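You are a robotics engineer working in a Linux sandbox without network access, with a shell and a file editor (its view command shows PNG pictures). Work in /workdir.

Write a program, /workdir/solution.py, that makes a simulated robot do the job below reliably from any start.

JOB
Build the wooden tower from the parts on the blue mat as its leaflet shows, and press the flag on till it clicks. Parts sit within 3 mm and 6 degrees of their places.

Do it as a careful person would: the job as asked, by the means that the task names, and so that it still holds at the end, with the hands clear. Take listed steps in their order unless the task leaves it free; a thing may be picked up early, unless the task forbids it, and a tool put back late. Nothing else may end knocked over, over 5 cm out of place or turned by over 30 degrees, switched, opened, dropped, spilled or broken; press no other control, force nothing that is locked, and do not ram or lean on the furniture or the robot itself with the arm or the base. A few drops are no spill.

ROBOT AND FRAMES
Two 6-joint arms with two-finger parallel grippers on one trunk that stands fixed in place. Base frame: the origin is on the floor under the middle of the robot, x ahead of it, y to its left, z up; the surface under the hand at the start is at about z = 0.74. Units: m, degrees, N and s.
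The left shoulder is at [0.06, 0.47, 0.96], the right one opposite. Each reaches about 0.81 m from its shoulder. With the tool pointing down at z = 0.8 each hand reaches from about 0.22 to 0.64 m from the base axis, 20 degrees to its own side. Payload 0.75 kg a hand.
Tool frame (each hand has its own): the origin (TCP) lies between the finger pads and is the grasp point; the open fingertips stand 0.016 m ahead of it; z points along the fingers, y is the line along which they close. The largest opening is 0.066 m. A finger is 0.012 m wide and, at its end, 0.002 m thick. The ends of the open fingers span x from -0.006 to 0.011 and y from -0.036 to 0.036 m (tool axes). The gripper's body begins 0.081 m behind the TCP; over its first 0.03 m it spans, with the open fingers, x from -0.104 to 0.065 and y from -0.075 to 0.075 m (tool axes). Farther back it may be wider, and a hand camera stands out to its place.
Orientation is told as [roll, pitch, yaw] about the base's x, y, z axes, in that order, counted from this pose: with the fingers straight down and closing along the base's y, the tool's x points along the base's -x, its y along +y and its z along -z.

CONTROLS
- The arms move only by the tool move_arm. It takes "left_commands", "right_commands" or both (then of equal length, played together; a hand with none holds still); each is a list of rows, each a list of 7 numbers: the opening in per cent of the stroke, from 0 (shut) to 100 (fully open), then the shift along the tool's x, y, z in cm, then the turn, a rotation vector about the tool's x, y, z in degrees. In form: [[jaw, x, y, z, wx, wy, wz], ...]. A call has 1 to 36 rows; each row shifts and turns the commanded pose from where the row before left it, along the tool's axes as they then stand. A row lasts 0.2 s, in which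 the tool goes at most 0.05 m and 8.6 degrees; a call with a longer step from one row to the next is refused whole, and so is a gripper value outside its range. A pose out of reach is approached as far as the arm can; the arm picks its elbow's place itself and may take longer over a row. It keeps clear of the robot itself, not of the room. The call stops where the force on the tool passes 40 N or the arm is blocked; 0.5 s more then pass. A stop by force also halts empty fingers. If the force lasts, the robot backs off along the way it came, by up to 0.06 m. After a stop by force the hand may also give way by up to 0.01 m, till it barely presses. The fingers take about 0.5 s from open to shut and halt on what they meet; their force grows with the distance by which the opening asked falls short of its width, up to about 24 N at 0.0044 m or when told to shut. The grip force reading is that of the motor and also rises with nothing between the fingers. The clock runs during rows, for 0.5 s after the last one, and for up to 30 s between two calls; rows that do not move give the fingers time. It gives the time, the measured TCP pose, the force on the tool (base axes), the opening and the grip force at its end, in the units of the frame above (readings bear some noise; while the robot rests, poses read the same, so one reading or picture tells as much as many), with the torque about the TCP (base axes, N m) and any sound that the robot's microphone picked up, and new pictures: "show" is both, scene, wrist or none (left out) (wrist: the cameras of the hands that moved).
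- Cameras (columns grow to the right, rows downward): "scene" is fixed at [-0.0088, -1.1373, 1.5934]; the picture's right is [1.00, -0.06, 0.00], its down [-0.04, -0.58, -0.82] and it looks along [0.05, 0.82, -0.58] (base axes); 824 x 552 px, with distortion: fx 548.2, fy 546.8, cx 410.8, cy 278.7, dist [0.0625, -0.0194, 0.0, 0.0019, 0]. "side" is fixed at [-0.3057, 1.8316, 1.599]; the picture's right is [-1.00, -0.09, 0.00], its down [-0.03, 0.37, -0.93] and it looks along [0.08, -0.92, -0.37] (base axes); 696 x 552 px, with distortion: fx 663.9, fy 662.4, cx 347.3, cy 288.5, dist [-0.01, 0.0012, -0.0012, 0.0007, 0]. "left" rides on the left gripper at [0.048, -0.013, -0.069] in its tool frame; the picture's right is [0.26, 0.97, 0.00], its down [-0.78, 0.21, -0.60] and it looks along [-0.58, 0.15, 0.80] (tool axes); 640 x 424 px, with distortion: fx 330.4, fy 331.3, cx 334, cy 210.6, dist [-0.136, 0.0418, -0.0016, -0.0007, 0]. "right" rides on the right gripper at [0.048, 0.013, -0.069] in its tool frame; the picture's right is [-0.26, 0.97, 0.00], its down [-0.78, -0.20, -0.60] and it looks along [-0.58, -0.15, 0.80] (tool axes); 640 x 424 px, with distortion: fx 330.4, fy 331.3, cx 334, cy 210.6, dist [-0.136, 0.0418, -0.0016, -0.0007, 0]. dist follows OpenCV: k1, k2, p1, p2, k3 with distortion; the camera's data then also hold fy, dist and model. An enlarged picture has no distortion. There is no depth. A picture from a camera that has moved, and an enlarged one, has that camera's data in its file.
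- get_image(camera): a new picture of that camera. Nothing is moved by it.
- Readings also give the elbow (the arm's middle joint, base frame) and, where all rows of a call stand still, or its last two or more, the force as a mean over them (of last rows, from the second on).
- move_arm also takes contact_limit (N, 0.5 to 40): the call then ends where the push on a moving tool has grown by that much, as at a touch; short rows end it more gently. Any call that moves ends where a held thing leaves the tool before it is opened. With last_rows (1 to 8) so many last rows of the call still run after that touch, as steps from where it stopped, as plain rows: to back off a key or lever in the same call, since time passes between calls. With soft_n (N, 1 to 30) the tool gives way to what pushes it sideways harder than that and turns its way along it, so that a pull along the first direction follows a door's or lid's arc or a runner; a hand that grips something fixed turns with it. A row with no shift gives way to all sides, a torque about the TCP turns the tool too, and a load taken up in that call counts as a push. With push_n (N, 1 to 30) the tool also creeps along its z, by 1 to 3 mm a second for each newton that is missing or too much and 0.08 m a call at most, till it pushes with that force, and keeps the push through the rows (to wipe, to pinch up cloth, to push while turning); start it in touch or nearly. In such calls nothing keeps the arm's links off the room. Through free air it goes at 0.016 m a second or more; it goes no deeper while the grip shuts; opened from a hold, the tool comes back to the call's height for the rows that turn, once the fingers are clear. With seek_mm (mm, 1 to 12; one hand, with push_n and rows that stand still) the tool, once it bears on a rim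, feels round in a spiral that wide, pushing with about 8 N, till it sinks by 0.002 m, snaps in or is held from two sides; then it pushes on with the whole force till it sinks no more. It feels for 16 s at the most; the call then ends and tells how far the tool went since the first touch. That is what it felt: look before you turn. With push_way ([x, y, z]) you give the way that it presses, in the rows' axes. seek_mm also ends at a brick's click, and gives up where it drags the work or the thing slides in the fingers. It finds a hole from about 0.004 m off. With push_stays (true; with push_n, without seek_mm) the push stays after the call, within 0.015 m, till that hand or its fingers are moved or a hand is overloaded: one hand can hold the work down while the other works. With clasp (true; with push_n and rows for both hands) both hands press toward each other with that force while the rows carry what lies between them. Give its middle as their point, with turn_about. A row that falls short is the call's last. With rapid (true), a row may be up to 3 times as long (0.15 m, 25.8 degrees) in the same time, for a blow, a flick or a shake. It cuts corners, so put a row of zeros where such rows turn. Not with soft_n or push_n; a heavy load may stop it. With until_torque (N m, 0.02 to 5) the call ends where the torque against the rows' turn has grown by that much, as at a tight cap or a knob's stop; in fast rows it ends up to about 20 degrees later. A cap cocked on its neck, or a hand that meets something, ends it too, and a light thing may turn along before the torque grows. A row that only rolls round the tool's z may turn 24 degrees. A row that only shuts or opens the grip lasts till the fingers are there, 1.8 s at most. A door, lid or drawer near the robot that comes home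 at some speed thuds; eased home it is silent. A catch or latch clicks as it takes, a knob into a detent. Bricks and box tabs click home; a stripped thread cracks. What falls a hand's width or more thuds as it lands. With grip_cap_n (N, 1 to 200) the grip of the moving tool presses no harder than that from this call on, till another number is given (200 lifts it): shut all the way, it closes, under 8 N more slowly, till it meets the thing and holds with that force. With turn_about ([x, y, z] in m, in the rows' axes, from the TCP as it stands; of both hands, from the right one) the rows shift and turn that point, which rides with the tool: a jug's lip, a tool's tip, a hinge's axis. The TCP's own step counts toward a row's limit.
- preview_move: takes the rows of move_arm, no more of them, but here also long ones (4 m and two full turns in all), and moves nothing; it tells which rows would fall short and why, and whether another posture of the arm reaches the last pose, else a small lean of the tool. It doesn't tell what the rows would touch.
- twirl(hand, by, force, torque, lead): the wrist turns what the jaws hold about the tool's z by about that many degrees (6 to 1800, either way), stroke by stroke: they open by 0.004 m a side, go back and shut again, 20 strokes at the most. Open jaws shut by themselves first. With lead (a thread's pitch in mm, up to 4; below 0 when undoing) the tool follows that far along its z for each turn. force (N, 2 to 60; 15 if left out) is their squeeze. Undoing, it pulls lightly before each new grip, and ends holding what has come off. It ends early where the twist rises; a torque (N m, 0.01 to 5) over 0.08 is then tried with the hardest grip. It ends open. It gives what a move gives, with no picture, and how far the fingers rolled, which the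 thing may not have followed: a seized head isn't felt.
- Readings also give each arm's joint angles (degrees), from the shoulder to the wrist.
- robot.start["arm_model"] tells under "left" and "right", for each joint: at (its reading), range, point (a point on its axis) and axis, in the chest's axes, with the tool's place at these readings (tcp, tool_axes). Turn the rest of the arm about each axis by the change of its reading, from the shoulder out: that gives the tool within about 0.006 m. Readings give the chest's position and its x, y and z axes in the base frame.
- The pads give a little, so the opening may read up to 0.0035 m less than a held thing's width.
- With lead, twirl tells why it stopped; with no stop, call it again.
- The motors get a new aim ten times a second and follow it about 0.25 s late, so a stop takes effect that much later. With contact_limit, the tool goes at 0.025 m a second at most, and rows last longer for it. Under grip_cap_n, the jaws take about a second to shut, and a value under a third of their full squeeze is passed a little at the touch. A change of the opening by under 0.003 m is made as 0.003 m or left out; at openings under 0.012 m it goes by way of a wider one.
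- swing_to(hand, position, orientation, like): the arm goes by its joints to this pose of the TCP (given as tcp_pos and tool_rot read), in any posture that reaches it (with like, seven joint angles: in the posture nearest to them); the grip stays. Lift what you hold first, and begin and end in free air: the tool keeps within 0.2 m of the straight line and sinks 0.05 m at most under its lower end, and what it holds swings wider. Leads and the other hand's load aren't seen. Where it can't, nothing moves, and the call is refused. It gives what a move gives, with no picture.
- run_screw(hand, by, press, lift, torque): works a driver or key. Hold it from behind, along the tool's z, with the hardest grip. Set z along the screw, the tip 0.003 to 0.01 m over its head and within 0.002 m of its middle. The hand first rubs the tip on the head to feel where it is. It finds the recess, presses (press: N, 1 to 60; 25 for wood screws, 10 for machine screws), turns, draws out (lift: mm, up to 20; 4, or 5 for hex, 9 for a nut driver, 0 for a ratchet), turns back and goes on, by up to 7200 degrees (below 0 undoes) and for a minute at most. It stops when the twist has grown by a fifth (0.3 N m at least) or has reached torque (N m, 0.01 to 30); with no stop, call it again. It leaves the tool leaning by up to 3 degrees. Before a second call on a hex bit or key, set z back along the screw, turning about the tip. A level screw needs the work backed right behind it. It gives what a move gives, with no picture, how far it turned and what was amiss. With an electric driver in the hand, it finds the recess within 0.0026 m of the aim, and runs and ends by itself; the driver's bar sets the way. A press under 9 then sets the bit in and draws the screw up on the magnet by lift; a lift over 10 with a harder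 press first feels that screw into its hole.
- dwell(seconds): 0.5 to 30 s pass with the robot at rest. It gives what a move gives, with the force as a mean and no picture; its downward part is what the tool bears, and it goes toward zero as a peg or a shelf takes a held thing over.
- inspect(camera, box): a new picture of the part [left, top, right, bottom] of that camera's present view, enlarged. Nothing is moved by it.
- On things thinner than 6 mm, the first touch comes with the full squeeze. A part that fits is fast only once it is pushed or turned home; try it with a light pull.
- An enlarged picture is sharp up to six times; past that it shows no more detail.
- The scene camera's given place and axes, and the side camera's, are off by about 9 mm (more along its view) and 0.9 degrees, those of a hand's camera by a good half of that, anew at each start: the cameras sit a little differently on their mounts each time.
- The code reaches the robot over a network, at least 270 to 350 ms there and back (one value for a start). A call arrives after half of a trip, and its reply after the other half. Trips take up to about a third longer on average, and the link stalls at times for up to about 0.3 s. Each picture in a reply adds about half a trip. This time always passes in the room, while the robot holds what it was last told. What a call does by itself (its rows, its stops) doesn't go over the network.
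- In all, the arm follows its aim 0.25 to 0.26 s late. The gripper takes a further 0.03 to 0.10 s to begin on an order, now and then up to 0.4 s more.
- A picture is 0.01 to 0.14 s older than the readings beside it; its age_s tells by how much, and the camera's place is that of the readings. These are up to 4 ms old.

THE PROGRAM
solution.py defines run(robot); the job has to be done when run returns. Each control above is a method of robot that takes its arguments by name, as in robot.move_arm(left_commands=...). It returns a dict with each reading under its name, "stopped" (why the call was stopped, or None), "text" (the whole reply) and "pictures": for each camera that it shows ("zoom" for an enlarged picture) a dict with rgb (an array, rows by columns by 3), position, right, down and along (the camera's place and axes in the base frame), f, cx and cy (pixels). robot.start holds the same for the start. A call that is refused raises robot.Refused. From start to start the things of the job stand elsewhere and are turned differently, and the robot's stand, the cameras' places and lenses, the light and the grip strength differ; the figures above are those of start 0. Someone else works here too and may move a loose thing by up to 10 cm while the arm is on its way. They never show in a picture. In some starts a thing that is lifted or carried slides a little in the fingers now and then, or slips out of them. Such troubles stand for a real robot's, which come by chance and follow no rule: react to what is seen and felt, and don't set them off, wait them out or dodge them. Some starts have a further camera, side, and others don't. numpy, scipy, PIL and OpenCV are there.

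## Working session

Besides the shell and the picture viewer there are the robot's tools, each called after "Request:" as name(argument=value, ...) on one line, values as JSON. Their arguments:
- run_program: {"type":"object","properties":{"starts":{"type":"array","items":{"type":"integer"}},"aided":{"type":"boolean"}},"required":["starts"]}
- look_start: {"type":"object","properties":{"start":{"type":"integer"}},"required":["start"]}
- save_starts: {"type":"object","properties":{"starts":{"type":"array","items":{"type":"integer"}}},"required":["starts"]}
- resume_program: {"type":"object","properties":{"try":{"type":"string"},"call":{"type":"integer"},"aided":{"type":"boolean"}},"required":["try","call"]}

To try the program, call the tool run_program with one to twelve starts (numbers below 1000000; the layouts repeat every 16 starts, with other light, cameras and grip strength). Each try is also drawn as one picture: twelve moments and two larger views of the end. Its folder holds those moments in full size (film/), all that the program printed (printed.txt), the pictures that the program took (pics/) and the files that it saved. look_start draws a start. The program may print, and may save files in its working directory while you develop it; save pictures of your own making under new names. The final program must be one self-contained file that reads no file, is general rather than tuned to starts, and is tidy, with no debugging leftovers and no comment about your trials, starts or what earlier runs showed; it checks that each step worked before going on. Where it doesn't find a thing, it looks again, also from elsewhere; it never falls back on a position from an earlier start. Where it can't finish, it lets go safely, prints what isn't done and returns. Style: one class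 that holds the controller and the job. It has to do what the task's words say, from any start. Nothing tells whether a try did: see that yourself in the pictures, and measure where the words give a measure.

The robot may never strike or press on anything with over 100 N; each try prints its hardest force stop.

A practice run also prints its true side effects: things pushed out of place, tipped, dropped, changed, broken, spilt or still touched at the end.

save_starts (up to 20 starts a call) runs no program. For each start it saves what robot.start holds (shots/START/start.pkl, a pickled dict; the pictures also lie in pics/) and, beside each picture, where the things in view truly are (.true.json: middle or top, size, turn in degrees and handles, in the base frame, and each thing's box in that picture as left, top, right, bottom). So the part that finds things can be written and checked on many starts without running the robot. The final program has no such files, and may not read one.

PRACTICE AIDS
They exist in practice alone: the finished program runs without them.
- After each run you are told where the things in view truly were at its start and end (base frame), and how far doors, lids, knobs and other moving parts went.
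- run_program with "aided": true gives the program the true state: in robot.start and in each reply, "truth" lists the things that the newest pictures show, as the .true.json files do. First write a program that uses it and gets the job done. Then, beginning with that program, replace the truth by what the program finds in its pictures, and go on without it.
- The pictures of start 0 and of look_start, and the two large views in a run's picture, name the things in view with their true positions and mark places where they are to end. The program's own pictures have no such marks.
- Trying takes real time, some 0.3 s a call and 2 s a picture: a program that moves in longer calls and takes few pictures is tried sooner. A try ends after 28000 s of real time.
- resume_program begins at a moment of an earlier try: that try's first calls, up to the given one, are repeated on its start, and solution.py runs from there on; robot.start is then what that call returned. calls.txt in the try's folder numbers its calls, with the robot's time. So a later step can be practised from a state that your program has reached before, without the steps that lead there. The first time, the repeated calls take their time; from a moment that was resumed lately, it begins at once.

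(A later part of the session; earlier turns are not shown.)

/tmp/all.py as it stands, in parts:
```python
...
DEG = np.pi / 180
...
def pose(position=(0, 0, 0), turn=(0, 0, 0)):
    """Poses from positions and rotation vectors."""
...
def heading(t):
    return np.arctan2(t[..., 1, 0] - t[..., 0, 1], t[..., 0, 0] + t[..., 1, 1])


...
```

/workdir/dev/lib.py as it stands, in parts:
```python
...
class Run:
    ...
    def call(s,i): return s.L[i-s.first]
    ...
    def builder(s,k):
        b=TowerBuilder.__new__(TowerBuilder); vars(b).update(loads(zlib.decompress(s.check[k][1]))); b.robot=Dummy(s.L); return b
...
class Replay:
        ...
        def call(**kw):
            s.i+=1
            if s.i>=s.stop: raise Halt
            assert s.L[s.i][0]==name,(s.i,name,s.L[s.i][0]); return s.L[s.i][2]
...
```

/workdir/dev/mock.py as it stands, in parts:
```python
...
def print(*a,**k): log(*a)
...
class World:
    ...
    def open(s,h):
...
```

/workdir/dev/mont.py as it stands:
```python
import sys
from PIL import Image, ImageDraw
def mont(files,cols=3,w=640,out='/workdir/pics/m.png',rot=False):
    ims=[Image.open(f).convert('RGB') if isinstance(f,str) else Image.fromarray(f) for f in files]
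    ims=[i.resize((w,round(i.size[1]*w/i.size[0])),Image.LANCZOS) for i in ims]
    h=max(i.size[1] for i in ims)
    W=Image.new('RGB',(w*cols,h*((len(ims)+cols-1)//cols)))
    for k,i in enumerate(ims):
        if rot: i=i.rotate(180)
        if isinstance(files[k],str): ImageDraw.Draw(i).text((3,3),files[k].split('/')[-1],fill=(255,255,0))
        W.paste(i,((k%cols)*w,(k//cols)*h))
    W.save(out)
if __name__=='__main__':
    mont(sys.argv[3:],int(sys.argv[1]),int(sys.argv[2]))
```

```bash
cd /workdir && cat src/g_find.py src/f_look.py src/z_run.py
```

```text
    # ------------------------------------------------------------ finding the parts

    @staticmethod
    def keep_yaw(part, before, after):
        """The dome's yaw does not show from above, so a new sighting leaves it as it was."""
        return after @ spin(Z, heading(inv(after) @ before)) if part.name == "dome" else after

    def close_look(self, arm, part, at, spread):
        """Fits a part near a pose, in an enlarged picture of that place."""
        view = self.zoom(arm, apply(at, part.shape.corners), 15)
        found = search(view, part.shape, at, spread, self.bodies(part))
        found.pose = self.keep_yaw(part, at, found.pose)
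        return found

    def check(self, arm, part, spread):
        """Makes sure that a loose part, or the base, is still there, and sees exactly where."""
        found = self.close_look(arm, part, part.pose, spread)
        if found.score < 0.55:
            self.lose(part, part.pose)
            raise RuntimeError(f"the {part.name} is not where it was")
        part.pose = found.pose

    def check_held(self, arm, view=None):
        """Measures how the held part sits between the fingers, in which it may have slid. Tells whether that worked."""
        shape, tool = arm.held.shape, self.tool(arm)
        view = moved(view or self.zoom(arm, apply(tool @ arm.in_hand, shape.corners), 12), inv(tool))
        found = refit(view, shape, arm.in_hand, [0.8, 1, 0.8, 0.025, 0.012, 0.025], [4, 1, 4, 0.03, 0.15, 0.03],
                      [(body, inv(tool) @ at) for body, at in self.tower(arm.held)], 0.77)
        if found.score > 0.5:
            arm.in_hand = self.keep_yaw(arm.held, arm.in_hand, found.pose)
        return found.score > 0.5

    def review(self, arm, view):
        """Takes for missing whatever part should show in the view but is no longer there."""
        for part in self.loose():
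            found = fit(view, part.shape, part.pose, [2, 2, 2, 0.02, 0.02, 0.05], cover=self.bodies(part))
            if found.seen > 0.7 and found.score < 0.55:
                found = self.close_look(arm, part, part.pose, [3, 3, 2, 0.02, 0.02, 0.05])
                part.pose = found.pose if found.score > 0.55 else None

    def identify(self, arm, target, reach, disorder):
        """Looks round the target for the missing parts, and keeps those that bear a closer look."""
        view = self.enlarge(arm, [174, 0, 494, 212])
        self.review(arm, view)
        view.cover += self.bodies()
        self.blue |= on_table(view, view.rgb[..., 2] > 1.22 * view.rgb[..., 0])
        levels = cv2.dilate(height_map([body for body in self.tower() if body[0].radius > 70], TABLE, 0), np.ones((21, 21)))
        names, guesses, spread = {part.name for part in self.missing()}, [], np.array(disorder.spread)
        for name in sorted(names):
            shape, rests = SHAPES[name], disorder.rests(name)
            for at in candidates(view, shape, rests, target, reach, lambda spots: levels[cells(spots)], 6 + 12 // len(names)):
                found = fit(view, shape, at, 1.5 * spread, (2.5, 2, 1.4, 1))
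                if found.score > 0.48 and found.seen > 0.55 and found.pose[0, 3] > NEAR_EDGE and wooden(view, shape, found.pose):
                    guesses.append(Record(name=name, shape=shape, pose=found.pose, score=found.score))
        guesses.sort(key=lambda guess: -guess.score - guess.shape.radius / 300)
        while guesses := [guess for guess in guesses if any(part.name == guess.name for part in self.missing())
                          and not any(overlap(guess, part) for part in self.loose())]:
            view = self.zoom(arm, apply(guesses[0].pose, guesses[0].shape.corners), 15)
            near = np.array([np.linalg.norm(offset(guesses[0].pose, guess.pose)[:3]) < 20 for guess in guesses])
            fits = [(guess.name, search(view, guess.shape, guess.pose, spread, self.bodies()))
                    for guess in itertools.compress(guesses, near)]
            name, found = max(fits, key=lambda entry: entry[1].score * (entry[1].seen > 0.55))
            if found.score > disorder.least and found.seen > 0.55:
                next(part for part in self.missing() if part.name == name).pose = found.pose
            guesses = list(itertools.compress(guesses, ~near))

    def survey(self, stations, distance, yaw, disorder):
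        """Each hand looks over its side of the table from these stations, as long as parts are missing."""
        for arm, side in zip(self.arms.values(), (1, -1)):
            for x, y in stations:
                target = np.array([x, side * y, TABLE])
                if (self.missing() or stations is WIDE_STATIONS) and self.face(arm, target, distance, side * yaw, 0.1):
                    self.identify(arm, target, 0.65 * distance, disorder)

    def nearest_arm(self, point):
        return min(self.arms.values(), key=lambda arm: np.linalg.norm(point - SHOULDER[arm.hand]))

    def look_round(self, target, disorder):
        """Looks for the missing parts near a target, from up to three sides."""
        arm = self.nearest_arm(target)
        for yaw, tilt in ((0, 0.1), (-1, 0.3), (1, 0.3)):
            if self.missing() and self.face(arm, target, 380, yaw, tilt):
                self.identify(arm, target, 150, disorder)

    def find_missing(self, thorough=False):
        """Looks for the missing parts near the place where one was lost, and then over the whole table."""
        self.search_due = False
        for disorder, yaws in ((FALLEN, (0.3, -0.7)), (LEANING, (-0.3,)))[:1 + thorough]:
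            if self.lost_at is not None:
                self.look_round(self.lost_at, disorder)
            for yaw in yaws:
                self.survey(CLOSE_STATIONS, 380, yaw, disorder)

    def find_base(self):
        """Finds the base again, with all that stands on it, after it has been moved."""
        before, shape = self.base.pose, self.base.shape
        arm, middle = self.nearest_arm(before[:3, 3]), before[:3, 3]
        for yaw in (0, -0.8, 0.8):
            if self.face(arm, middle, 450, yaw, 0.15):
                view = self.view(arm, self.snapshot(arm))
                fits = [fit(view, shape, at, [5, 5, 2, 0.01, 0.01, 0.1], (3, 2, 1.5, 1, 1),
                            cover=[(part.shape, at @ part.seat) for part in self.built()])
                        for at in [before] + candidates(view, shape, RESTS["base"][:1], middle, 150, lambda spots: TABLE, 8)]
                found = max(fits, key=lambda f: f.score * (f.seen > 0.25))
                if found.score > 0.5:
                    self.base.pose = level(min(found.pose @ QUARTER_TURNS, key=lambda at: abs(heading(at @ inv(before)))))
                    self.base_lost = False
                    return
        raise RuntimeError("the base is nowhere to be seen")

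    # ------------------------------------------------------------ checking the tower

    def examine(self, arm, parts):
        """Fits each of these parts of the tower in one picture, in the tower's own axes."""
        seats, back = [(part.shape, part.seat) for part in self.built()], inv(self.base.pose)
        view = self.zoom(arm, np.concatenate([apply(self.base.pose @ part.seat, part.shape.corners) for part in parts]), 10)
        view.cover += [(part.shape, part.pose) for part in self.loose()]
        tower = search(view, self.base.shape, self.base.pose, [3, 3, 2, 0.004, 0.004, 0.015], attached=seats)
        view = moved(view, inv(tower.pose))
        return [refit(view, part.shape, part.seat, [0.6, 0.6, 0.6, 0.015, 0.015, 0.02], [3, 3, 3, 0.1, 0.1, 0.1],
                      [(shape, back @ at) for shape, at in self.tower(part)], 0.7) for part in parts]

    def find_faults(self, parts):
        """Looks at parts of the tower from the side, and from more sides while any seems amiss.

        Returns those that are, each with its pose, or with None if it is gone.
        """
        middle = np.mean([centre_of(part.shape, self.base.pose @ part.seat) for part in parts], 0)
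        votes, poses = np.zeros(len(parts)), [None] * len(parts)
        for yaw, tilt in ((-0.9, 0.45), (-0.2, 0.3), (-1.4, 0.3)):
            for arm, side in zip(self.arms.values(), (1, -1)):
                fits = self.examine(arm, parts) if self.face(arm, middle, 310, side * yaw, tilt) else []
                for k, (part, found) in enumerate(zip(parts, fits)):
                    good = found.score > 0.5 and sits(offset(part.seat, found.pose), 5)
                    votes[k] += (found.seen > 0.25) * found.seen * (1 if good else -1)
                    if found.score > 0.6 and found.seen > 0.4 and not good:
                        poses[k] = self.base.pose @ found.pose
            if votes.min() >= 0:
                break
        return [(part, at) for part, at, vote in zip(parts, poses, votes) if vote < -0.6]

    def audit(self):
        """Checks the whole tower. What does not sit in its seat, and all above it, counts as loose again."""
        lower, upper = ([part for part in self.built() if (part.seat[2, 3] > 125) == high] for high in (False, True))
        faults = self.find_faults([self.base] + lower) + (self.find_faults(upper) if upper else [])
        if any(part is self.base for part, _ in faults):
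            self.lose(self.base, None)
            raise RuntimeError("the tower is not where it was")
        self.audit_due, lowest = False, min((part.seat[2, 3] for part, _ in faults), default=np.inf)
        for part in self.built():
            if part.seat[2, 3] > lowest:
                part.pose, part.seat = self.base.pose @ part.seat, None
        for part, at in faults:
            print(f"A {part.name} does not sit in its seat.")
            part.pose, part.seat = at, None
            if at is None:
                self.lose(part, self.base.pose)
    # ------------------------------------------------------------ looking

    def view(self, arm, picture):
        tool = self.tool(arm)
        return make_view(picture, tool @ arm.mount, fingers_at(tool, arm.opening))

    def snapshot(self, arm):
        return self.robot.get_image(camera=arm.hand)["pictures"][arm.hand]

    def enlarge(self, arm, box):
        return self.view(arm, self.robot.inspect(camera=arm.hand, box=[round(v) for v in box])["pictures"]["zoom"])

    def zoom(self, arm, points, margin):
        """An enlarged view that holds the points and a margin round them."""
        lens = self.robot.start["pictures"][arm.hand]
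        size, local = np.array(lens["rgb"].shape[1::-1]), apply(inv(self.tool(arm) @ arm.mount), points)
        rays = np.concatenate([(local[:, :2] + side * margin) / local[:, 2:].clip(20) for side in (-1, 1)]).clip(-1.1, 1.1)
        bend = np.polyval([*lens["dist"][1::-1], 1], (rays ** 2).sum(1, keepdims=True))
        pixels = (rays * bend * lens["f"] + [lens["cx"], lens["cy"]]).clip(0, size)
        half = size / 2 * max(*np.ptp(pixels, axis=0) / size, 1 / 6)
        middle = np.clip((pixels.min(0) + pixels.max(0)) / 2, half, size - half)
        return self.enlarge(arm, np.r_[middle - half, middle + half])

    def face(self, arm, target, distance, yaw=0, tilt=0):
        """Turns the camera to the target, with the tool as near to the wished yaw and tilt as can be.

        Tells whether there was a free place in reach for that.
        """
        yaws, tilts, sides = grid(np.arange(-90, 91, 15), np.arange(-20, 46, 5), np.arange(-30, 31, 10)).T * DEG
        ahead = apply(arm.mount, distance * SIGHT_LINE[None])[0]
        tools = pose(target) @ spin(Z, yaws) @ spin(Y, -tilts) @ spin(X, sides) @ POINTING_DOWN @ pose(-ahead)
        miss = rotvec(tools @ inv(spin(Z, yaw) @ spin(Y, -tilt) @ POINTING_DOWN))
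        tools = tools[varied(np.linalg.norm(miss * [20, 20, 8], axis=1), self.setbacks).argsort()]
        arm.jaw, heights, joints = FULL_OPENING, self.airspace(), self.joints(arm, tools)
        for tool, q, slack in zip(tools, joints, joint_room(joints)):
            if slack > 4 * DEG and intrusion(heights, arm_points(arm.hand, q + arm.error, self.carried(arm))) < 0:
                self.travel(arm, tool)
                return True
        return False

    # ------------------------------------------------------------ calibrating

    def find_mount(self, arm, pictures):
        """Finds where the camera sits on the hand, from the fingers in its pictures."""
        given, camera = self.robot.start["pictures"][arm.hand], np.eye(4)
        camera[:3] = np.c_[given["right"], given["down"], given["along"], np.array(given["position"]) * 1000]
        mount = inv(read_tool(self.robot.start, arm.hand)) @ pose(camera[:3, 3], rotvec(camera))
        view = make_view({**given, "rgb": np.mean([picture["rgb"] for picture in pictures], 0, "f4")}, mount)
        (far, far_at), (near, near_at) = fingers_at(np.eye(4), arm.opening)
        spread, attached = [5, 3.5, 5] + [0.4 * DEG] * 3, [(far, inv(near_at) @ far_at)]
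        found = search(view, near, near_at, spread, attached=attached, tries=6)
        found = fit(view, near, near_at, spread, start=found.pose, attached=attached)
        arm.mount = near_at @ inv(found.pose) @ mount
        arm.lens = make_view(given, arm.mount)

    def first_sight(self, arm):
        """Finds the camera's mount, and the base, which may seem askew to an arm that is not calibrated."""
        shape, pictures = SHAPES["base"], [self.robot.start["pictures"][arm.hand]]
        self.find_mount(arm, pictures)
        for x, y, yaw in ((540, -30, 0), (540, 0, 0.5), (560, 120, 0), (560, -160, 0), (420, 0, -0.5)):
            target = np.array([x, y, TABLE])
            self.face(arm, target, 440, yaw)
            pictures.append(self.snapshot(arm))
            if len(pictures) > 2:
                self.find_mount(arm, pictures)
                view = self.view(arm, pictures[-1])
                fits = [fit(view, shape, at, [20, 20, 20, 0.08, 0.08, 0.1], (5, 4, 3, 2, 1.5, 1, 1))
                        for at in candidates(view, shape, RESTS["base"][:1], target, 280, lambda spots: TABLE, 8)]
                found = max(fits, key=lambda f: f.score * (f.seen > 0.4))
                if found.score > 0.5:
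                    return found
        raise RuntimeError("the base is nowhere to be seen")

    def adjust(self, sightings):
        """Finds the joint offsets, and the base's place, that best explain all sightings. Returns the misfit."""
        shape, start = SHAPES["base"], level(sightings[0].base)

        def unpack(x):
            return dict(zip(HANDS, x[:12].reshape(2, 6) * DEG)), start @ pose(x[12:15], x[15] * DEG * Z)

        def misses(x):
            errors, base = unpack(x)
            return np.r_[np.ravel([s.weight @ offset(base, forward(s.hand, s.q + errors[s.hand]) @ s.seen, shape.centre)
                                   for s in sightings]), x / ([1, 1, 1, 3, 1.5, 3] * 2 + [99, 99, 0.7, 99])]

        result = least_squares(misses, np.zeros(16), loss="soft_l1", f_scale=2)
        errors, self.base.pose = unpack(result.x)
        for hand, arm in self.arms.items():
            arm.error = errors[hand]
        return result.cost / len(sightings)

    def calibrate(self):
        """Looks at the base from several sides with each hand, to learn how far the joint readings are off."""
        shape, sightings, misfit = SHAPES["base"], [], 0
        for arm, side in zip(self.arms.values(), (1, -1)):
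            found = self.first_sight(arm)
            if sightings:
                found.pose = min(found.pose @ shape.alike, key=lambda at: abs(heading(at @ inv(self.base.pose))))
            for k, (distance, yaw, tilt) in enumerate([(0, 0, 0), (330, -45, 10), (250, -70, 25), (250, 0, 5), (280, 30, 25), (260, -40, -10)]):
                if k:
                    if not self.face(arm, self.base.pose[:3, 3], distance, side * yaw * DEG, tilt * DEG):
                        continue
                    view = self.zoom(arm, apply(self.base.pose, shape.corners), 12)
                    found = search(view, shape, self.base.pose, [6, 6, 4, 0.015, 0.015, 0.03])
                    found = fit(view, shape, found.pose, [6, 6, 6, 0.03, 0.03, 0.03])
                if found.score > 0.5:
                    doubt = np.linalg.inv(found.information) + np.diag([0.7] * 3 + [0.2 * DEG] * 3) ** 2
                    sightings.append(Record(hand=arm.hand, q=arm.q, base=found.pose, seen=inv(self.tool(arm)) @ found.pose,
                                            weight=np.linalg.inv(np.linalg.cholesky(doubt))))
                    misfit = self.adjust(sightings)
        if misfit > 6 or min(sum(s.hand == hand for s in sightings) for hand in HANDS) < 4:
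            raise RuntimeError("the sightings of the base do not agree")

    def clear_hands(self):
        """Sets down what is still held, and parks both arms."""
        for arm in self.arms.values():
            for action in (self.put_aside, self.let_go, self.park):
                try:
                    if arm.held or action == self.park and not arm.parked:
                        action(arm)
                except Exception as trouble:
                    print(f"While clearing the {arm.hand} hand:", trouble)

    def work(self):
        """Does the job. Where it cannot be finished, lets go safely and tells what is left."""
        try:
            self.build()
        except Exception as trouble:
            print("Stopped:", trouble)
        self.clear_hands()
        left = [part.name for part in self.parts if part.seat is None]
        print("Not in the tower: " + ", ".join(left) if left else "The tower is built and the flag has clicked home.")


def run(robot):
    TowerBuilder(robot).work()
```

```bash
cd /workdir && cat dev/lib.py dev/hook.py dev/ev.sh dev/mk.sh; ls; ls runs 2>/dev/null | tail -20; nproc
```

```text
import sys,glob,pickle,json,time,os,io,zlib,base64
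sys.path.insert(0,'/workdir/dev')
_all='/tmp/all%d.py'%os.getpid() if os.environ.get('PAR') else '/tmp/all.py'
open(_all,'w').write(''.join(open(_f).read() for _f in sorted(glob.glob('/workdir/src/[a-z]_*.py')))); exec(compile(open(_all).read(),_all,'exec'))
from mont import mont
np.set_printoptions(precision=2,suppress=True,linewidth=200)
U=np.array([1,1,1,1/DEG,1/DEG,1/DEG])
ALLSH={**SHAPES,'f-1':FINGERS[-1],'f1':FINGERS[1]}; SHID={id(v):k for k,v in ALLSH.items()}
class Upk(pickle.Unpickler):
    def persistent_load(s,k): return ALLSH[k]
def loads(b): return Upk(io.BytesIO(b)).load()
def draw(v,bodies,img=None,k=1,cover=(),col=None):
    img=cv2.resize(v.rgb,None,fx=k,fy=k,interpolation=cv2.INTER_CUBIC).clip(0,255).astype('u1') if img is None else img
    e=edge_points(v,list(bodies),list(cover))
    for p,a,K in zip((e.pixels+.5)*k-.5,e.normal,e.printed):
        t=np.array([a[1],-a[0]])*1.5
        cv2.line(img,tuple(((p-t)*16).astype(int)),tuple(((p+t)*16).astype(int)),col or [(0,255,255),(255,0,0)][int(K)],1,cv2.LINE_AA,4)
    return img
def campose(p):
    T=np.eye(4); T[:3,:3]=Rotation.from_matrix(np.c_[p['right'],p['down'],p['along']]).as_matrix(); T[:3,3]=np.array(p['position'])*1000; return T
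def rdir(run):
    run=str(run)
    if os.path.isdir(run): return run
    n,_,s=run.partition('.'); return sorted(glob.glob('/workdir/runs/%03d_*%s'%(int(n),'start'+s if s else '')))[0]
def load(run,decode=True):
    L=pickle.load(open(rdir(run)+'/log.pkl','rb'))
    for n,kw,r in L:
        for p in r['pictures'].values():
            if decode: p['rgb']=cv2.imdecode(p['rgb'],1)
    return L
class Dummy:
    class Refused(Exception): pass
    def __init__(s,L): s.start=L[0][2]
class Run:
    def __init__(s,run):
        s.dir=rdir(run); s.L=load(run,False); vars(s).update(loads(open(s.dir+'/dbg.pkl','rb').read()))
    def call(s,i): return s.L[i-s.first]
    def pic(s,i):
        p=dict(list(s.call(i)[2]['pictures'].values())[0]); p['rgb']=cv2.imdecode(p['rgb'],1); return p
    def view(s,k):
        f=s.fits[k]; v=Record(**vars(f.view)); v.filtered={}; v.rgb=make_view(s.pic(f.i),np.eye(4)).rgb; return v
    def parts(s,k):
        f=s.fits[k]; names=['cover','attached','tries'] if f.kind=='search' else ['widths','start','cover','attached']
        kw={**dict(zip(names,f.a)),**f.k}; return f,kw
    def show(s,k,z=1,at=None):
        f,kw=s.parts(k); v=s.view(k); at=f.r.pose if at is None else at
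        im=draw(v,[(f.shape,at)]+[(sh,at@t) for sh,t in kw.get('attached',())],k=z,cover=v.cover+list(kw.get('cover',())))
        cv2.putText(im,'#%d c%d %s %.2f'%(k,f.i,f.ctx,f.r.score),(5,20),0,.6,(255,255,0),2); return im
    def builder(s,k):
        b=TowerBuilder.__new__(TowerBuilder); vars(b).update(loads(zlib.decompress(s.check[k][1]))); b.robot=Dummy(s.L); return b
def shots(L):
    out=[]; last=None
    for i,(n,kw,r) in enumerate(L):
        if 'left_tcp_pos' in r: last=r
        if n in('get_image','inspect') and kw['camera'] in HANDS:
            h=kw['camera']; out.append(Record(i=i,hand=h,q=read_joints(last,h),opening=last[h+'_width']*1000,pic=list(r['pictures'].values())[0],r=last))
    return out
class Halt(Exception): pass
class Replay:
    class Refused(Exception): pass
    def __init__(s,L,stop=10**9): s.L=L; s.start=L[0][2]; s.i=0; s.stop=stop
    def __getattr__(s,name):
        def call(**kw):
            s.i+=1
            if s.i>=s.stop: raise Halt
            assert s.L[s.i][0]==name,(s.i,name,s.L[s.i][0]); return s.L[s.i][2]
        return call
def calibrated(run):
    L=load(run); b=TowerBuilder(Replay(L))
    for a in b.arms.values(): b.anchor(a); a.parked=False
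    b.calibrate(); return b,L
def scatter(x,y,c=None,xl=None,yl=None,title='',W=440,H=330,size=None):
    x,y=np.asarray(x,float),np.asarray(y,float); xl=xl or (x.min(),x.max()); yl=yl or (y.min(),y.max()); im=np.full((H,W,3),255,'u1')
    f=lambda a,b:(int((a-xl[0])/(xl[1]-xl[0])*(W-1)),int((yl[1]-b)/(yl[1]-yl[0])*(H-1)))
    def ticks(l):
        s=10**np.floor(np.log10((l[1]-l[0])/3)); s*=[1,2,5][int(((l[1]-l[0])/s>8))+int((l[1]-l[0])/s>16)]; return np.arange(np.ceil(l[0]/s),l[1]/s)*s
    for t in ticks(xl): cv2.line(im,f(t,yl[0]),f(t,yl[1]),(215,)*3); cv2.putText(im,'%g'%round(t,3),(f(t,0)[0],H-4),0,.35,(0,0,0))
    for t in ticks(yl): cv2.line(im,f(xl[0],t),f(xl[1],t),(215,)*3); cv2.putText(im,'%g'%round(t,3),(2,f(0,t)[1]),0,.35,(0,0,0))
    for k,(a,b) in enumerate(zip(x,y)): cv2.circle(im,f(a,b),2 if size is None else int(size[k]),[(0,0,220),(220,0,0),(0,150,0),(0,0,0)][int(c[k]) if c is not None else 0],-1)
    cv2.putText(im,title,(40,14),0,.45,(0,0,0)); return im

import pickle, time, io, zlib, base64, traceback
np.set_printoptions(precision=2,suppress=True,linewidth=200)
U=np.array([1,1,1,1/DEG,1/DEG,1/DEG])
ALLSH={**SHAPES,'f-1':FINGERS[-1],'f1':FINGERS[1]}; SHID={id(v):k for k,v in ALLSH.items()}
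class Pk(pickle.Pickler):
    def persistent_id(s,o): return SHID.get(id(o))
class Upk(pickle.Unpickler):
    def persistent_load(s,k): return ALLSH[k]
def dumps(o): f=io.BytesIO(); Pk(f).dump(o); return f.getvalue()
def loads(b): return Upk(io.BytesIO(b)).load()
class Recorder:
    def __init__(s,robot,first=0): s.r=robot; s.start=robot.start; s.Refused=robot.Refused; s.log=[('start',{},s.slim(robot.start))]; s.t0=time.time(); s.first=first; s.time=0
    def slim(s,r):
        r=dict(r); r['pictures']={k:{**p,'rgb':cv2.imencode('.png',np.ascontiguousarray(p['rgb']))[1]} for k,p in (r.get('pictures') or {}).items()}; return r
    def __getattr__(s,name):
        def call(**kw):
            r=getattr(s.r,name)(**kw); s.log.append((name,kw,s.slim(r))); s.time=r.get('time',s.time)
            snd=[l for l in r['text'].split('\n') if any(w in l for w in('click','sound','thud','crack','heard'))]
            if snd or r['stopped']: ev('!!',snd,r['stopped'])
            return r
        return call
    def n(s): return len(s.log)-1+s.first
MOVES=[]; FITS=[]; CHECK=[]; EV=[]; CTX=[]; REC=[None]
def ev(*a): EV.append('%d %.0fs %s%s'%(REC[0].n(),REC[0].time,' '*len(CTX),' '.join(map(str,a))))
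def brief(a):
    if isinstance(a,Record):
        if hasattr(a,'grasp'): t=a.part.pose@a.grasp if a.part.pose is not None else a.grasp; return '%s %s at %s tilt %.0f effort %.1f%s'%(a.arm.hand,a.part.name,t[:2,3].round(),np.degrees(np.arccos(-t[2,2].clip(-1,1))),a.effort,'' if a.last else ' ->stop')
        return getattr(a,'name',None) or getattr(a,'hand','')
    if isinstance(a,np.ndarray) and a.shape==(4,4): return '%s y%.1f'%(a[:3,3].round(1),heading(a)/DEG)
    return a if isinstance(a,(bool,np.bool_,int,float,str)) else ''
def wrap(name,loud=True):
    f=getattr(TowerBuilder,name)
    def g(s,*a,**k):
        if loud: ev(name,*[brief(x) for x in a])
        CTX.append(name)
        try: r=f(s,*a,**k)
        except Exception as e:
            if not hasattr(e,'told'): ev('RAISE',repr(e)); e.told=1
            raise
        finally: CTX.pop()
        if loud and r is not None and name not in QUIET_RESULT: ev(' ->',brief(r))
        return r
    setattr(TowerBuilder,name,g)
QUIET_RESULT=('first_sight',)
for _n in 'calibrate find_missing find_base pick release set_down slide_base find_hole sight press press_flag insert seat put_aside audit leave_seated move_away anchor'.split():
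    if hasattr(TowerBuilder,_n): wrap(_n)
for _n in 'identify check check_held review examine find_faults'.split(): wrap(_n,False)
DEPTH=[0]
def wrapfit(f):
    def g(view,shape,guess,spread,*a,**k):
        DEPTH[0]+=1
        try: r=f(view,shape,guess,spread,*a,**k)
        finally: DEPTH[0]-=1
        if not DEPTH[0] and CTX and not (CTX[-1] in('identify','review') and f.__name__=='fit') and CTX[-1]!='calibrate':
            FITS.append(Record(i=REC[0].n(),ctx=CTX[-1],kind=f.__name__,shape=shape,guess=guess,spread=spread,a=a,k=k,r=r,view=Record(**{**vars(view),'rgb':None,'filtered':{}})))
            if CTX[-1]!='identify' and (CTX[-1]!='examine' or f.__name__!='refit' or r.seen>.25 and (r.score<.6 or not sits(1.5*offset(guess,r.pose),5))): ev('#%d'%(len(FITS)-1),CTX[-1],f.__name__,SHID[id(shape)],'sc %.2f seen %.2f'%(r.score,r.seen),(offset(guess,r.pose,shape.centre)*U).round(1))
        return r
    return g
search,fit,refit=wrapfit(search),wrapfit(fit),wrapfit(refit)
_follow=TowerBuilder.follow
def follow_(s,arm,path,*a,**k):
    q0=arm.q; ok=_follow(s,arm,path,*a,**k); MOVES.append((arm.hand,q0,np.array(path),arm.aim.copy(),arm.q.copy(),REC[0].n()))
    if CTX and CTX[-1] in('insert','pick','press_flag','set_down','release','slide_base'):
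        ev('  mv miss',(offset(forward(arm.hand,path[-1]+arm.error),s.tool(arm),PAD)*U).round(1),'F',s.reading[arm.hand+'_wrist_force'],'w %.1f'%arm.opening)
    return ok
TowerBuilder.follow=follow_
_play=TowerBuilder.play
def play_(s,arm,rows):
    r=_play(s,arm,rows)
    if r: ev('!! stop',r,[l for l in s.reading['text'].split('\n') if 'reach' in l])
    if CTX and CTX[-1]=='press': ev('  pad',apply(s.tool(arm),PAD[None])[0].round(1),'F',s.reading[arm.hand+'_wrist_force'],'w %.1f'%arm.opening)
    return r
TowerBuilder.play=play_
_advance=TowerBuilder.advance
def state(s):
    d={k:v for k,v in vars(s).items() if k not in('robot','reading')}; return zlib.compress(dumps(d),1)
def advance_(s):
    for a in s.arms.values():
        if hasattr(a,'lens'): a.lens.rgb=None
    CHECK.append((REC[0].n(),state(s))); ev('CHECKPOINT %d built %d missing %s'%(len(CHECK)-1,len(s.built()),[p.name for p in s.missing()] if s.mat is not None else '')); return _advance(s)
TowerBuilder.advance=advance_
RESUME=None
def main(robot): TowerBuilder(robot).work()
def run(robot):
    rec=REC[0]=Recorder(robot)
    if RESUME:
        rec.first,st,pics=pickle.loads(base64.b64decode(RESUME)); rec.start={**robot.start,'pictures':pics}
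        def prepare(s): vars(s).update(loads(zlib.decompress(st)))
        TowerBuilder.prepare=prepare
        _note=TowerBuilder.note
        TowerBuilder.note=lambda s,r: _note(s,r) if 'left_tcp_pos' in r else None
    try: main(rec)
    except Exception: ev(traceback.format_exc()); print(traceback.format_exc()[-600:])
    finally:
        pickle.dump(rec.log,open('log.pkl','wb')); open('dbg.pkl','wb').write(dumps(dict(moves=MOVES,fits=FITS,check=CHECK,first=rec.first))); open('ev.txt','w').write('\n'.join(EV)+'\n')
        print('real %.0f s, %d calls'%(time.time()-rec.t0,len(rec.log)))
#!/bin/bash
# ev.sh DIR FROM TO
awk -v a=$2 -v b=$3 '$1>=a && $1<=b' /workdir/runs/$1/ev.txt | sed -E 's/\[ +/[/g; s/ +/ /g; s/\. /.0 /g; s/\.\]/.0]/g; s/ [0-9]+s / /' | cut -c1-140
#!/bin/bash
# usage: mk.sh (final) | mk.sh dbg | mk.sh dbg extra.py... 
cd /workdir
if [ -z "$1" ]; then cat src/[a-z]_*.py > solution.py; else shift; cat src/[a-z]_*.py dev/hook.py "$@" > solution.py; fi
python3 -c "import ast;ast.parse(open('solution.py').read())" && wc -l solution.py
dev
keep
pics
runs
shots
solution.py
src
start0
022_start38
022_start39
022_start40
022_start41
022_start43
022_start47
023_start47
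024_start47
025_start49
025_start50
025_start52
025_start54
025_start56
025_start57
025_start58
025_start59
025_start60
025_start61
025_start62
025_start63
2
```

```bash
cd /workdir && dev/ev.sh 025_start52 385 460 | tail -50; cat runs/025_start52/printed.txt | tail; cat src/b_shapes.py | sed -n 1,192p
```

```text
385 mv miss [0.3 0.1 2.9 -0.1 -0.1 0.3] F [-6.9, 12.3, 3.7] w 11.2
385 -> True
386 #139 check_held refit arch sc 0.80 seen 0.65 [-0.2 -0.2 0.0 0.4 -0.0 0.0 ]
386 leave_seated left
389 #140 leave_seated search arch sc 0.85 seen 0.76 [0.5 -0.0 -1.9 0.7 -0.1 0.1]
389 CHECKPOINT 14 built 8 missing []
389 audit
391 #141 examine search base sc 0.74 seen 0.98 [0.7 1.3 -1.0 0.3 -0.0 0.1]
394 #151 examine search base sc 0.79 seen 0.99 [0.7 -0.3 0.2 -0.3 0.0 -0.2]
394 CHECKPOINT 15 built 8 missing []
394 pick right large deck at [629.0 -205.0] tilt 20 effort 1.9
395 mv miss [0.7 -2.3 -0.7 -0.0 0.2 0.1] F [-10.6, -5.2, 1.4] w 46.9
396 #161 check search large deck sc 0.80 seen 0.57 [1.4 -2.5 0.9 0.3 0.2 0.0 ]
397 mv miss [-0.7 -0.9 1.6 0.0 0.2 0.0 ] F [-14.6, -6.5, 3.0] w 46.9
398 mv miss [-0.5 -0.9 1.3 -0.1 0.1 0.1] F [-14.3, -8.4, 3.8] w 46.9
399 mv miss [0.8 -0.3 0.1 -0.1 0.0 0.1] F [-14.5, -9.1, 3.8] w 46.9
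400 seat right large deck 
400 sight right large deck [0.0 0.0 68.0] y0.0
401 !! [] stopped in row 6 (right hand): the held thing left the tool; the commanded pose is now the measured one
401 !! stop stopped in row 6 (right hand): the held thing left the tool; the commanded pose is now the measured one []
401 anchor right
402 -> 
402 RAISE RuntimeError('the large deck has slipped out')
402 CHECKPOINT 16 built 8 missing ['large deck']
402 audit
405 #162 examine search base sc 0.73 seen 0.98 [0.8 0.8 -0.5 0.2 -0.1 0.1]
408 #172 examine search base sc 0.78 seen 0.99 [1.0 -0.4 0.2 -0.3 -0.0 -0.2]
408 CHECKPOINT 17 built 8 missing ['large deck']
408 find_missing
411 CHECKPOINT 18 built 8 missing []
Setback: the large deck has slipped out
Stopped: there is no way to carry the large deck
Not in the tower: large deck, small leg, small leg, small leg, small leg, small deck, wide shaft, middle shaft, narrow shaft, cabin, dome, flag
real 1457 s, 413 calls
# ---------------------------------------------------------------- shapes
#
# A piece is a pair of lists: convex solids, each given by its corners, and edges,
# each given by its two ends, the normals of the faces on either side, and its kind.

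CREASE, PRINTED, OUTLINE = range(3)


def square(width, z, x=0, y=0, depth=None):
    half = np.array([width, depth or width]) / 2
    return np.c_[np.array([[-1, -1], [1, -1], [1, 1], [-1, 1]]) * half + [x, y], np.full(4, z)]


def circle(diameter, z, sides=24):
    angle = np.arange(sides) * 2 * np.pi / sides
    return np.c_[diameter / 2 * np.cos(angle), diameter / 2 * np.sin(angle), np.full(sides, z)]


def loft(*rings, hole=False, stands=False, smooth=()):
    """The solid, or the hole, that a stack of rings spans."""
    solids, edges, faces = [], [], [np.tile(Z if stands or hole else -Z, (len(rings[0]), 1))]
    for low, high in zip(rings, rings[1:]):
        normal = unit(np.cross(np.roll(low + high, -1, 0) - low - high, high - low)) * (-1 if hole else 1)
        faces.append(normal)
        solids += [] if hole else [np.r_[low, high]]
        edges += zip(low, high, normal, np.roll(normal, 1, 0), itertools.repeat(OUTLINE if len(low) > 4 else CREASE))
    faces.append(np.tile(Z, (len(rings[0]), 1)))
    for k, ring in enumerate(rings):
        kind = OUTLINE if k in smooth else CREASE
        edges += zip(ring, np.roll(ring, -1, 0), faces[k], faces[k + 1], itertools.repeat(kind))
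    return solids, edges


def plate(width, bottom, top, holes=()):
    """A square plate with holes, each given as x, y, width and depth."""
    solids, edges = [], loft(square(width, bottom), square(width, top), stands=bottom > 0)[1]
    for x, y, w, d in holes:
        edges += loft(square(w, bottom, x, y, d), square(w, top, x, y, d), hole=True)[1]
    cuts = np.unique([-width / 2, width / 2] + [x + side * w / 2 for x, _, w, _ in holes for side in (-1, 1)])
    for x0, x1 in zip(cuts, cuts[1:]):
        gaps = [y + side * d / 2 for x, y, w, d in holes for side in (-1, 1) if abs(x0 + x1 - 2 * x) < w]
        ends = sorted(gaps + [-width / 2, width / 2])
        solids += [grid((x0, x1), span, (bottom, top)) for span in zip(ends[::2], ends[1::2])]
    return solids, edges


def corner_holes(distance, width):
    return [(x, y, width, width) for x, y in grid((-distance, distance), (-distance, distance))]


def peg(width, z, height, bevel, at=0):
    return loft(square(width, z, at, at), square(width, z + height - bevel, at, at),
                square(width - 2 * bevel, z + height, at, at), stands=True)


def socket(width):
    """The rim of a square hole in the underside."""
    rim = square(width, 0)
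    return [], [(a, b, -Z, -Z, CREASE) for a, b in zip(rim, np.roll(rim, 1, 0))]


def truss(foot, foot_height, top, height, rows, lean=0, bevel=0):
    """A leg or a shaft: an upright foot under a tapering body with a printed lattice."""
    low, high = square(foot, foot_height), square(top, height, lean, lean)
    sole = [square(foot - 2 * bevel, 0)] if bevel else []
    solids, edges = loft(*sole, square(foot, bevel), low, high)
    levels = np.linspace(0.011, 0.985, rows + 1)[:, None]
    for k in range(4):
        normal = unit(np.cross(low[k] - low[k - 1], high[k] - low[k]))
        a, b = (low[i] + levels * (high[i] - low[i]) for i in (k - 1, k))
        a, b = a + 0.052 * (b - a), b + 0.052 * (a - b)
        lines = [*zip(a[:-1], b[1:]), *zip(b[:-1], a[1:]), *zip(a[1:-1], b[1:-1])]
        edges += [(p, q, normal, normal, PRINTED) for p, q in lines]
    return solids, edges


def arch(outer, inner, spring, outer_rise, inner_rise, thickness):
    angle, side = np.linspace(0, np.pi, 11), thickness / 2 * Y
    curves = [np.r_[[r * X], np.c_[r * np.cos(angle), 0 * angle, spring + rise * np.sin(angle)], [-r * X]]
              for r, rise in ((outer, outer_rise), (inner, inner_rise))]
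    edges = [(curves[0][k] + s, curves[1][k] + s, -Z, unit(s), CREASE) for k in (0, -1) for s in (side, -side)]
    for curve, sign in zip(curves, (1, -1)):
        normal = np.r_[[-Z], sign * unit(np.cross(Y, np.diff(curve, axis=0))), [-Z]]
        for k, point in enumerate(curve):
            edges.append((point - side, point + side, normal[k], normal[k + 1], OUTLINE if point[2] else CREASE))
            edges += [(curve[k - 1] + s, point + s, normal[k], unit(s), CREASE) for s in (side, -side) if k]
    blocks = [np.r_[curves[0][k:k + 2], curves[1][k:k + 2]] for k in range(len(angle) + 1)]
    return [np.r_[block + side, block - side] for block in blocks], edges


def cloth(near, far, bottom, top):
    """The flag's three upright stripes."""
    lines = [([x, 0, bottom], [x, 0, top]) for x in np.linspace(near, far, 4)[1:]]
    lines += [([near, 0, z], [far, 0, z]) for z in (bottom, top)]
    return [grid((near, far), (-0.3, 0.3), (bottom, top))], [
        (p + 0.3 * n, q + 0.3 * n, n, n, CREASE) for p, q in lines for n in (Y, -Y)]


def finger(side):
    """One finger of the shut gripper, in the tool's axes. Only the edges near its tip are matched."""
    def section(z, x0, x1, y0, y1):
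        return square(x1 - x0, z, (x0 + x1) / 2, side * (y0 + y1) / 2, y1 - y0)

    tip, middle = section(15.8, -1.4, 8.4, 0, 1.74), section(-18.2, -13.6, 14.9, 3.6, 17.5)
    knee, root = section(-52, -28, 29, 5, 26), section(-72, -24, 22, 5, 26)
    solids, edges = loft(middle, tip)
    return solids + [np.r_[middle, knee], np.r_[knee, root]], edges[:4] + edges[8:]


def make_shape(*pieces, spacing=2.0, symmetry=4):
    """Samples the edges of the pieces and keeps the bounding planes of their solids."""
    solids = [solid for piece in pieces for solid in piece[0]]
    start, end, first, second, kind = map(np.array, zip(*(edge for piece in pieces for edge in piece[1])))
    counts = np.maximum(1, np.round(np.linalg.norm(end - start, axis=1) / spacing)).astype(int)
    edge = np.repeat(np.arange(len(counts)), counts)
    share = np.concatenate([(np.arange(count) + 0.5) / count for count in counts])[:, None]
    planes = [np.unique(ConvexHull(solid).equations.round(5), axis=0) for solid in solids]
    corners = np.concatenate(solids)
    centre = (corners.min(0) + corners.max(0)) / 2
    return Record(points=start[edge] + share * (end - start)[edge], along=unit(end - start)[edge],
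                  normals=np.array([first[edge], second[edge]]), kind=kind[edge], solids=solids,
                  planes=np.array([np.resize(p, (max(map(len, planes)), 4)) for p in planes]),
                  corners=corners, centre=centre, radius=np.linalg.norm(corners - centre, axis=1).max(),
                  alike=spin(Z, np.arange(symmetry) * 2 * np.pi / symmetry))


def grounded(shape, at):
    """A pose that is turned like the given one, with the centre over the origin and the lowest corner level with it."""
    return pose(-np.r_[centre_of(shape, at)[:2], apply(at, shape.corners)[:, 2].min()]) @ at


def resting_poses(shape):
    """The ways a shape can rest firmly, upright first."""
    mass = np.average([s.mean(0) for s in shape.solids], 0, [ConvexHull(s).volume for s in shape.solids])
    faces, downs = ConvexHull(shape.corners).equations, [-Z]
    for face in faces[np.argsort(-faces @ np.r_[mass, 1])]:
        feet = mass - (face @ np.r_[mass, 1]) * (face[:3] + 0.05 * np.cross(face[:3], [X, Y, Z, -X, -Y, -Z]))
        known = (shape.alike[:, :3, :3] @ face[:3] @ np.transpose(downs)).max() > 0.6
        if not known and (feet @ faces[:, :3].T + faces[:, 3]).max() < 0.01:
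            downs.append(face[:3])
    return [grounded(shape, pose(turn=Rotation.align_vectors([-Z], [down])[0].as_rotvec())) for down in downs]


def tipped(shape, rests, degrees, ways):
    """Resting poses that are tipped by each of the angles, in so many ways all round."""
    axes = spin(Z, np.arange(ways) * 2 * np.pi / ways)[:, :3, 0]
    return [grounded(shape, spin(axis, angle * DEG) @ rest) for rest in rests for angle in degrees for axis in axes]


def within(shape, points, margin):
    """Which of the points, given in the shape's axes, lie in it or within the margin of it."""
    return np.any([(points @ planes[:, :3].T + planes[:, 3]).max(-1) < margin for planes in shape.planes], 0)


def centre_of(shape, at):
    return (at @ np.r_[shape.centre, 1])[..., :3]


def span_of(shape, at):
    """The radius of a body as seen from above."""
    return np.linalg.norm((apply(at, shape.corners) - centre_of(shape, at))[:, :2], axis=1).max()


BASE_SLOTS = [(60, 0, 12.8, 54.8), (-60, 0, 12.8, 54.8), (0, 60, 54.8, 12.8), (0, -60, 54.8, 12.8)]
DECK_WELL = [(0, 0, 26.15, 26.15)]
SHAPES = {
    "base": make_shape(loft(square(147, 0), square(149.9, 1.5), square(149.9, 8.2)),
                       plate(149.9, 8.2, 14.1, corner_holes(49, 32.8) + BASE_SLOTS), spacing=4),
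    "large leg": make_shape(truss(32.05, 15.4, 22.3, 60, 3, 14.85, 1.2), peg(8.1, 60, 6.1, 1.85, 14.85), symmetry=1),
    "arch": make_shape(arch(26.95, 17.2, 16.1, 27, 19.3, 11.87), symmetry=2),
    "large deck": make_shape(plate(100.1, 0, 6.9, corner_holes(34.1, 9.4) + DECK_WELL),
                             plate(96.2, 6.9, 11.9, corner_holes(27.05, 20.85) + DECK_WELL), spacing=3),
    "small leg": make_shape(truss(19.9, 13.3, 14.1, 46.1, 3, 8.9, 1.2), peg(7.07, 46.1, 6.1, 1.8, 8.9), symmetry=1),
    "small deck": make_shape(plate(58.2, 0, 6.9, corner_holes(18.1, 8.4)), plate(54.2, 6.9, 11.8, [(0, 0, 35, 35)])),
    "wide shaft": make_shape(truss(34, 12.8, 26.17, 42, 2, 0, 1.2), peg(12.08, 42, 8.1, 1.4)),
    "middle shaft": make_shape(truss(26.1, 9, 20.2, 38.1, 3), peg(9.1, 38.1, 8.1, 1.4), socket(12.8)),
    "narrow shaft": make_shape(truss(19.85, 9, 16.1, 34.2, 3), peg(7.07, 34.2, 8, 1.4), socket(10.2)),
    "cabin": make_shape(loft(square(25.85, 0), square(25.85, 11.9)), peg(7.1, 11.9, 7.2, 1.2), socket(8.2), spacing=1.5),
    "dome": make_shape(loft(circle(19.1, 0), circle(19.1, 9.9), circle(17.2, 13.8), circle(12.1, 17), smooth=(1, 2)),
                       loft(circle(5.1, 17, 12), circle(5.1, 21.9, 12), circle(3.3, 23, 12), stands=True),
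                       socket(7.4), spacing=1.2),
    "flag": make_shape(loft(circle(14, 0), circle(14, 10.3), circle(2.1, 13.4), smooth=(2,)), cloth(1.2, 19.4, 23.4, 35.8),
                       loft(circle(2.05, 13.3, 12), circle(2.05, 36.4, 12), smooth=(0, 1)), spacing=1.2, symmetry=1),
}
RESTS = {name: resting_poses(shape) for name, shape in SHAPES.items()}
FINGERS = {side: make_shape(finger(side), spacing=1) for side in (-1, 1)}


def fingers_at(tool, opening):
    return [(FINGERS[side], tool @ pose(side * opening / 2 * Y)) for side in (-1, 1)]
```

```bash
cd /workdir && cat > /tmp/t1.py <<'E'
exec(open('/workdir/dev/lib.py').read())
R=Run('25.52'); b=R.builder(18)
d=[p for p in b.parts if p.name=='large deck'][0]
print(d.pose, heading(d.pose)/DEG, d.failures)
for i in (396,411):
    print([ (t['name'],t.get('centre'),t.get('tilt'),t.get('yaw')) for t in R.call(i)[2]['truth'] if 'deck' in t['name']])
for k,f in enumerate(R.fits):
    if f.i>=409: print(k,f.i,f.ctx,SHID[id(f.shape)],f.r.score,f.r.seen,f.r.pose[:3,3],f.r.pose[2,2])
E
python3 /tmp/t1.py
```

```text
[[   0.42   -0.91    0.02  625.91]
 [  -0.91   -0.42    0.02 -180.01]
 [  -0.01   -0.03   -1.    738.44]
 [   0.      0.      0.      1.  ]] -38.15735874608736 0
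[('large tower deck', [0.619, -0.168, 0.746], 0, -68.0), ('small tower deck', [0.484, -0.108, 0.746], 0, 1.0)]
[('large tower deck', [0.62, -0.171, 0.746], 0, -64.0), ('small tower deck', [0.484, -0.108, 0.746], 0, 1.0)]
182 411 identify large deck 0.667273866508928 1.0 [ 625.91 -180.01  738.44] -0.999505624326285
```

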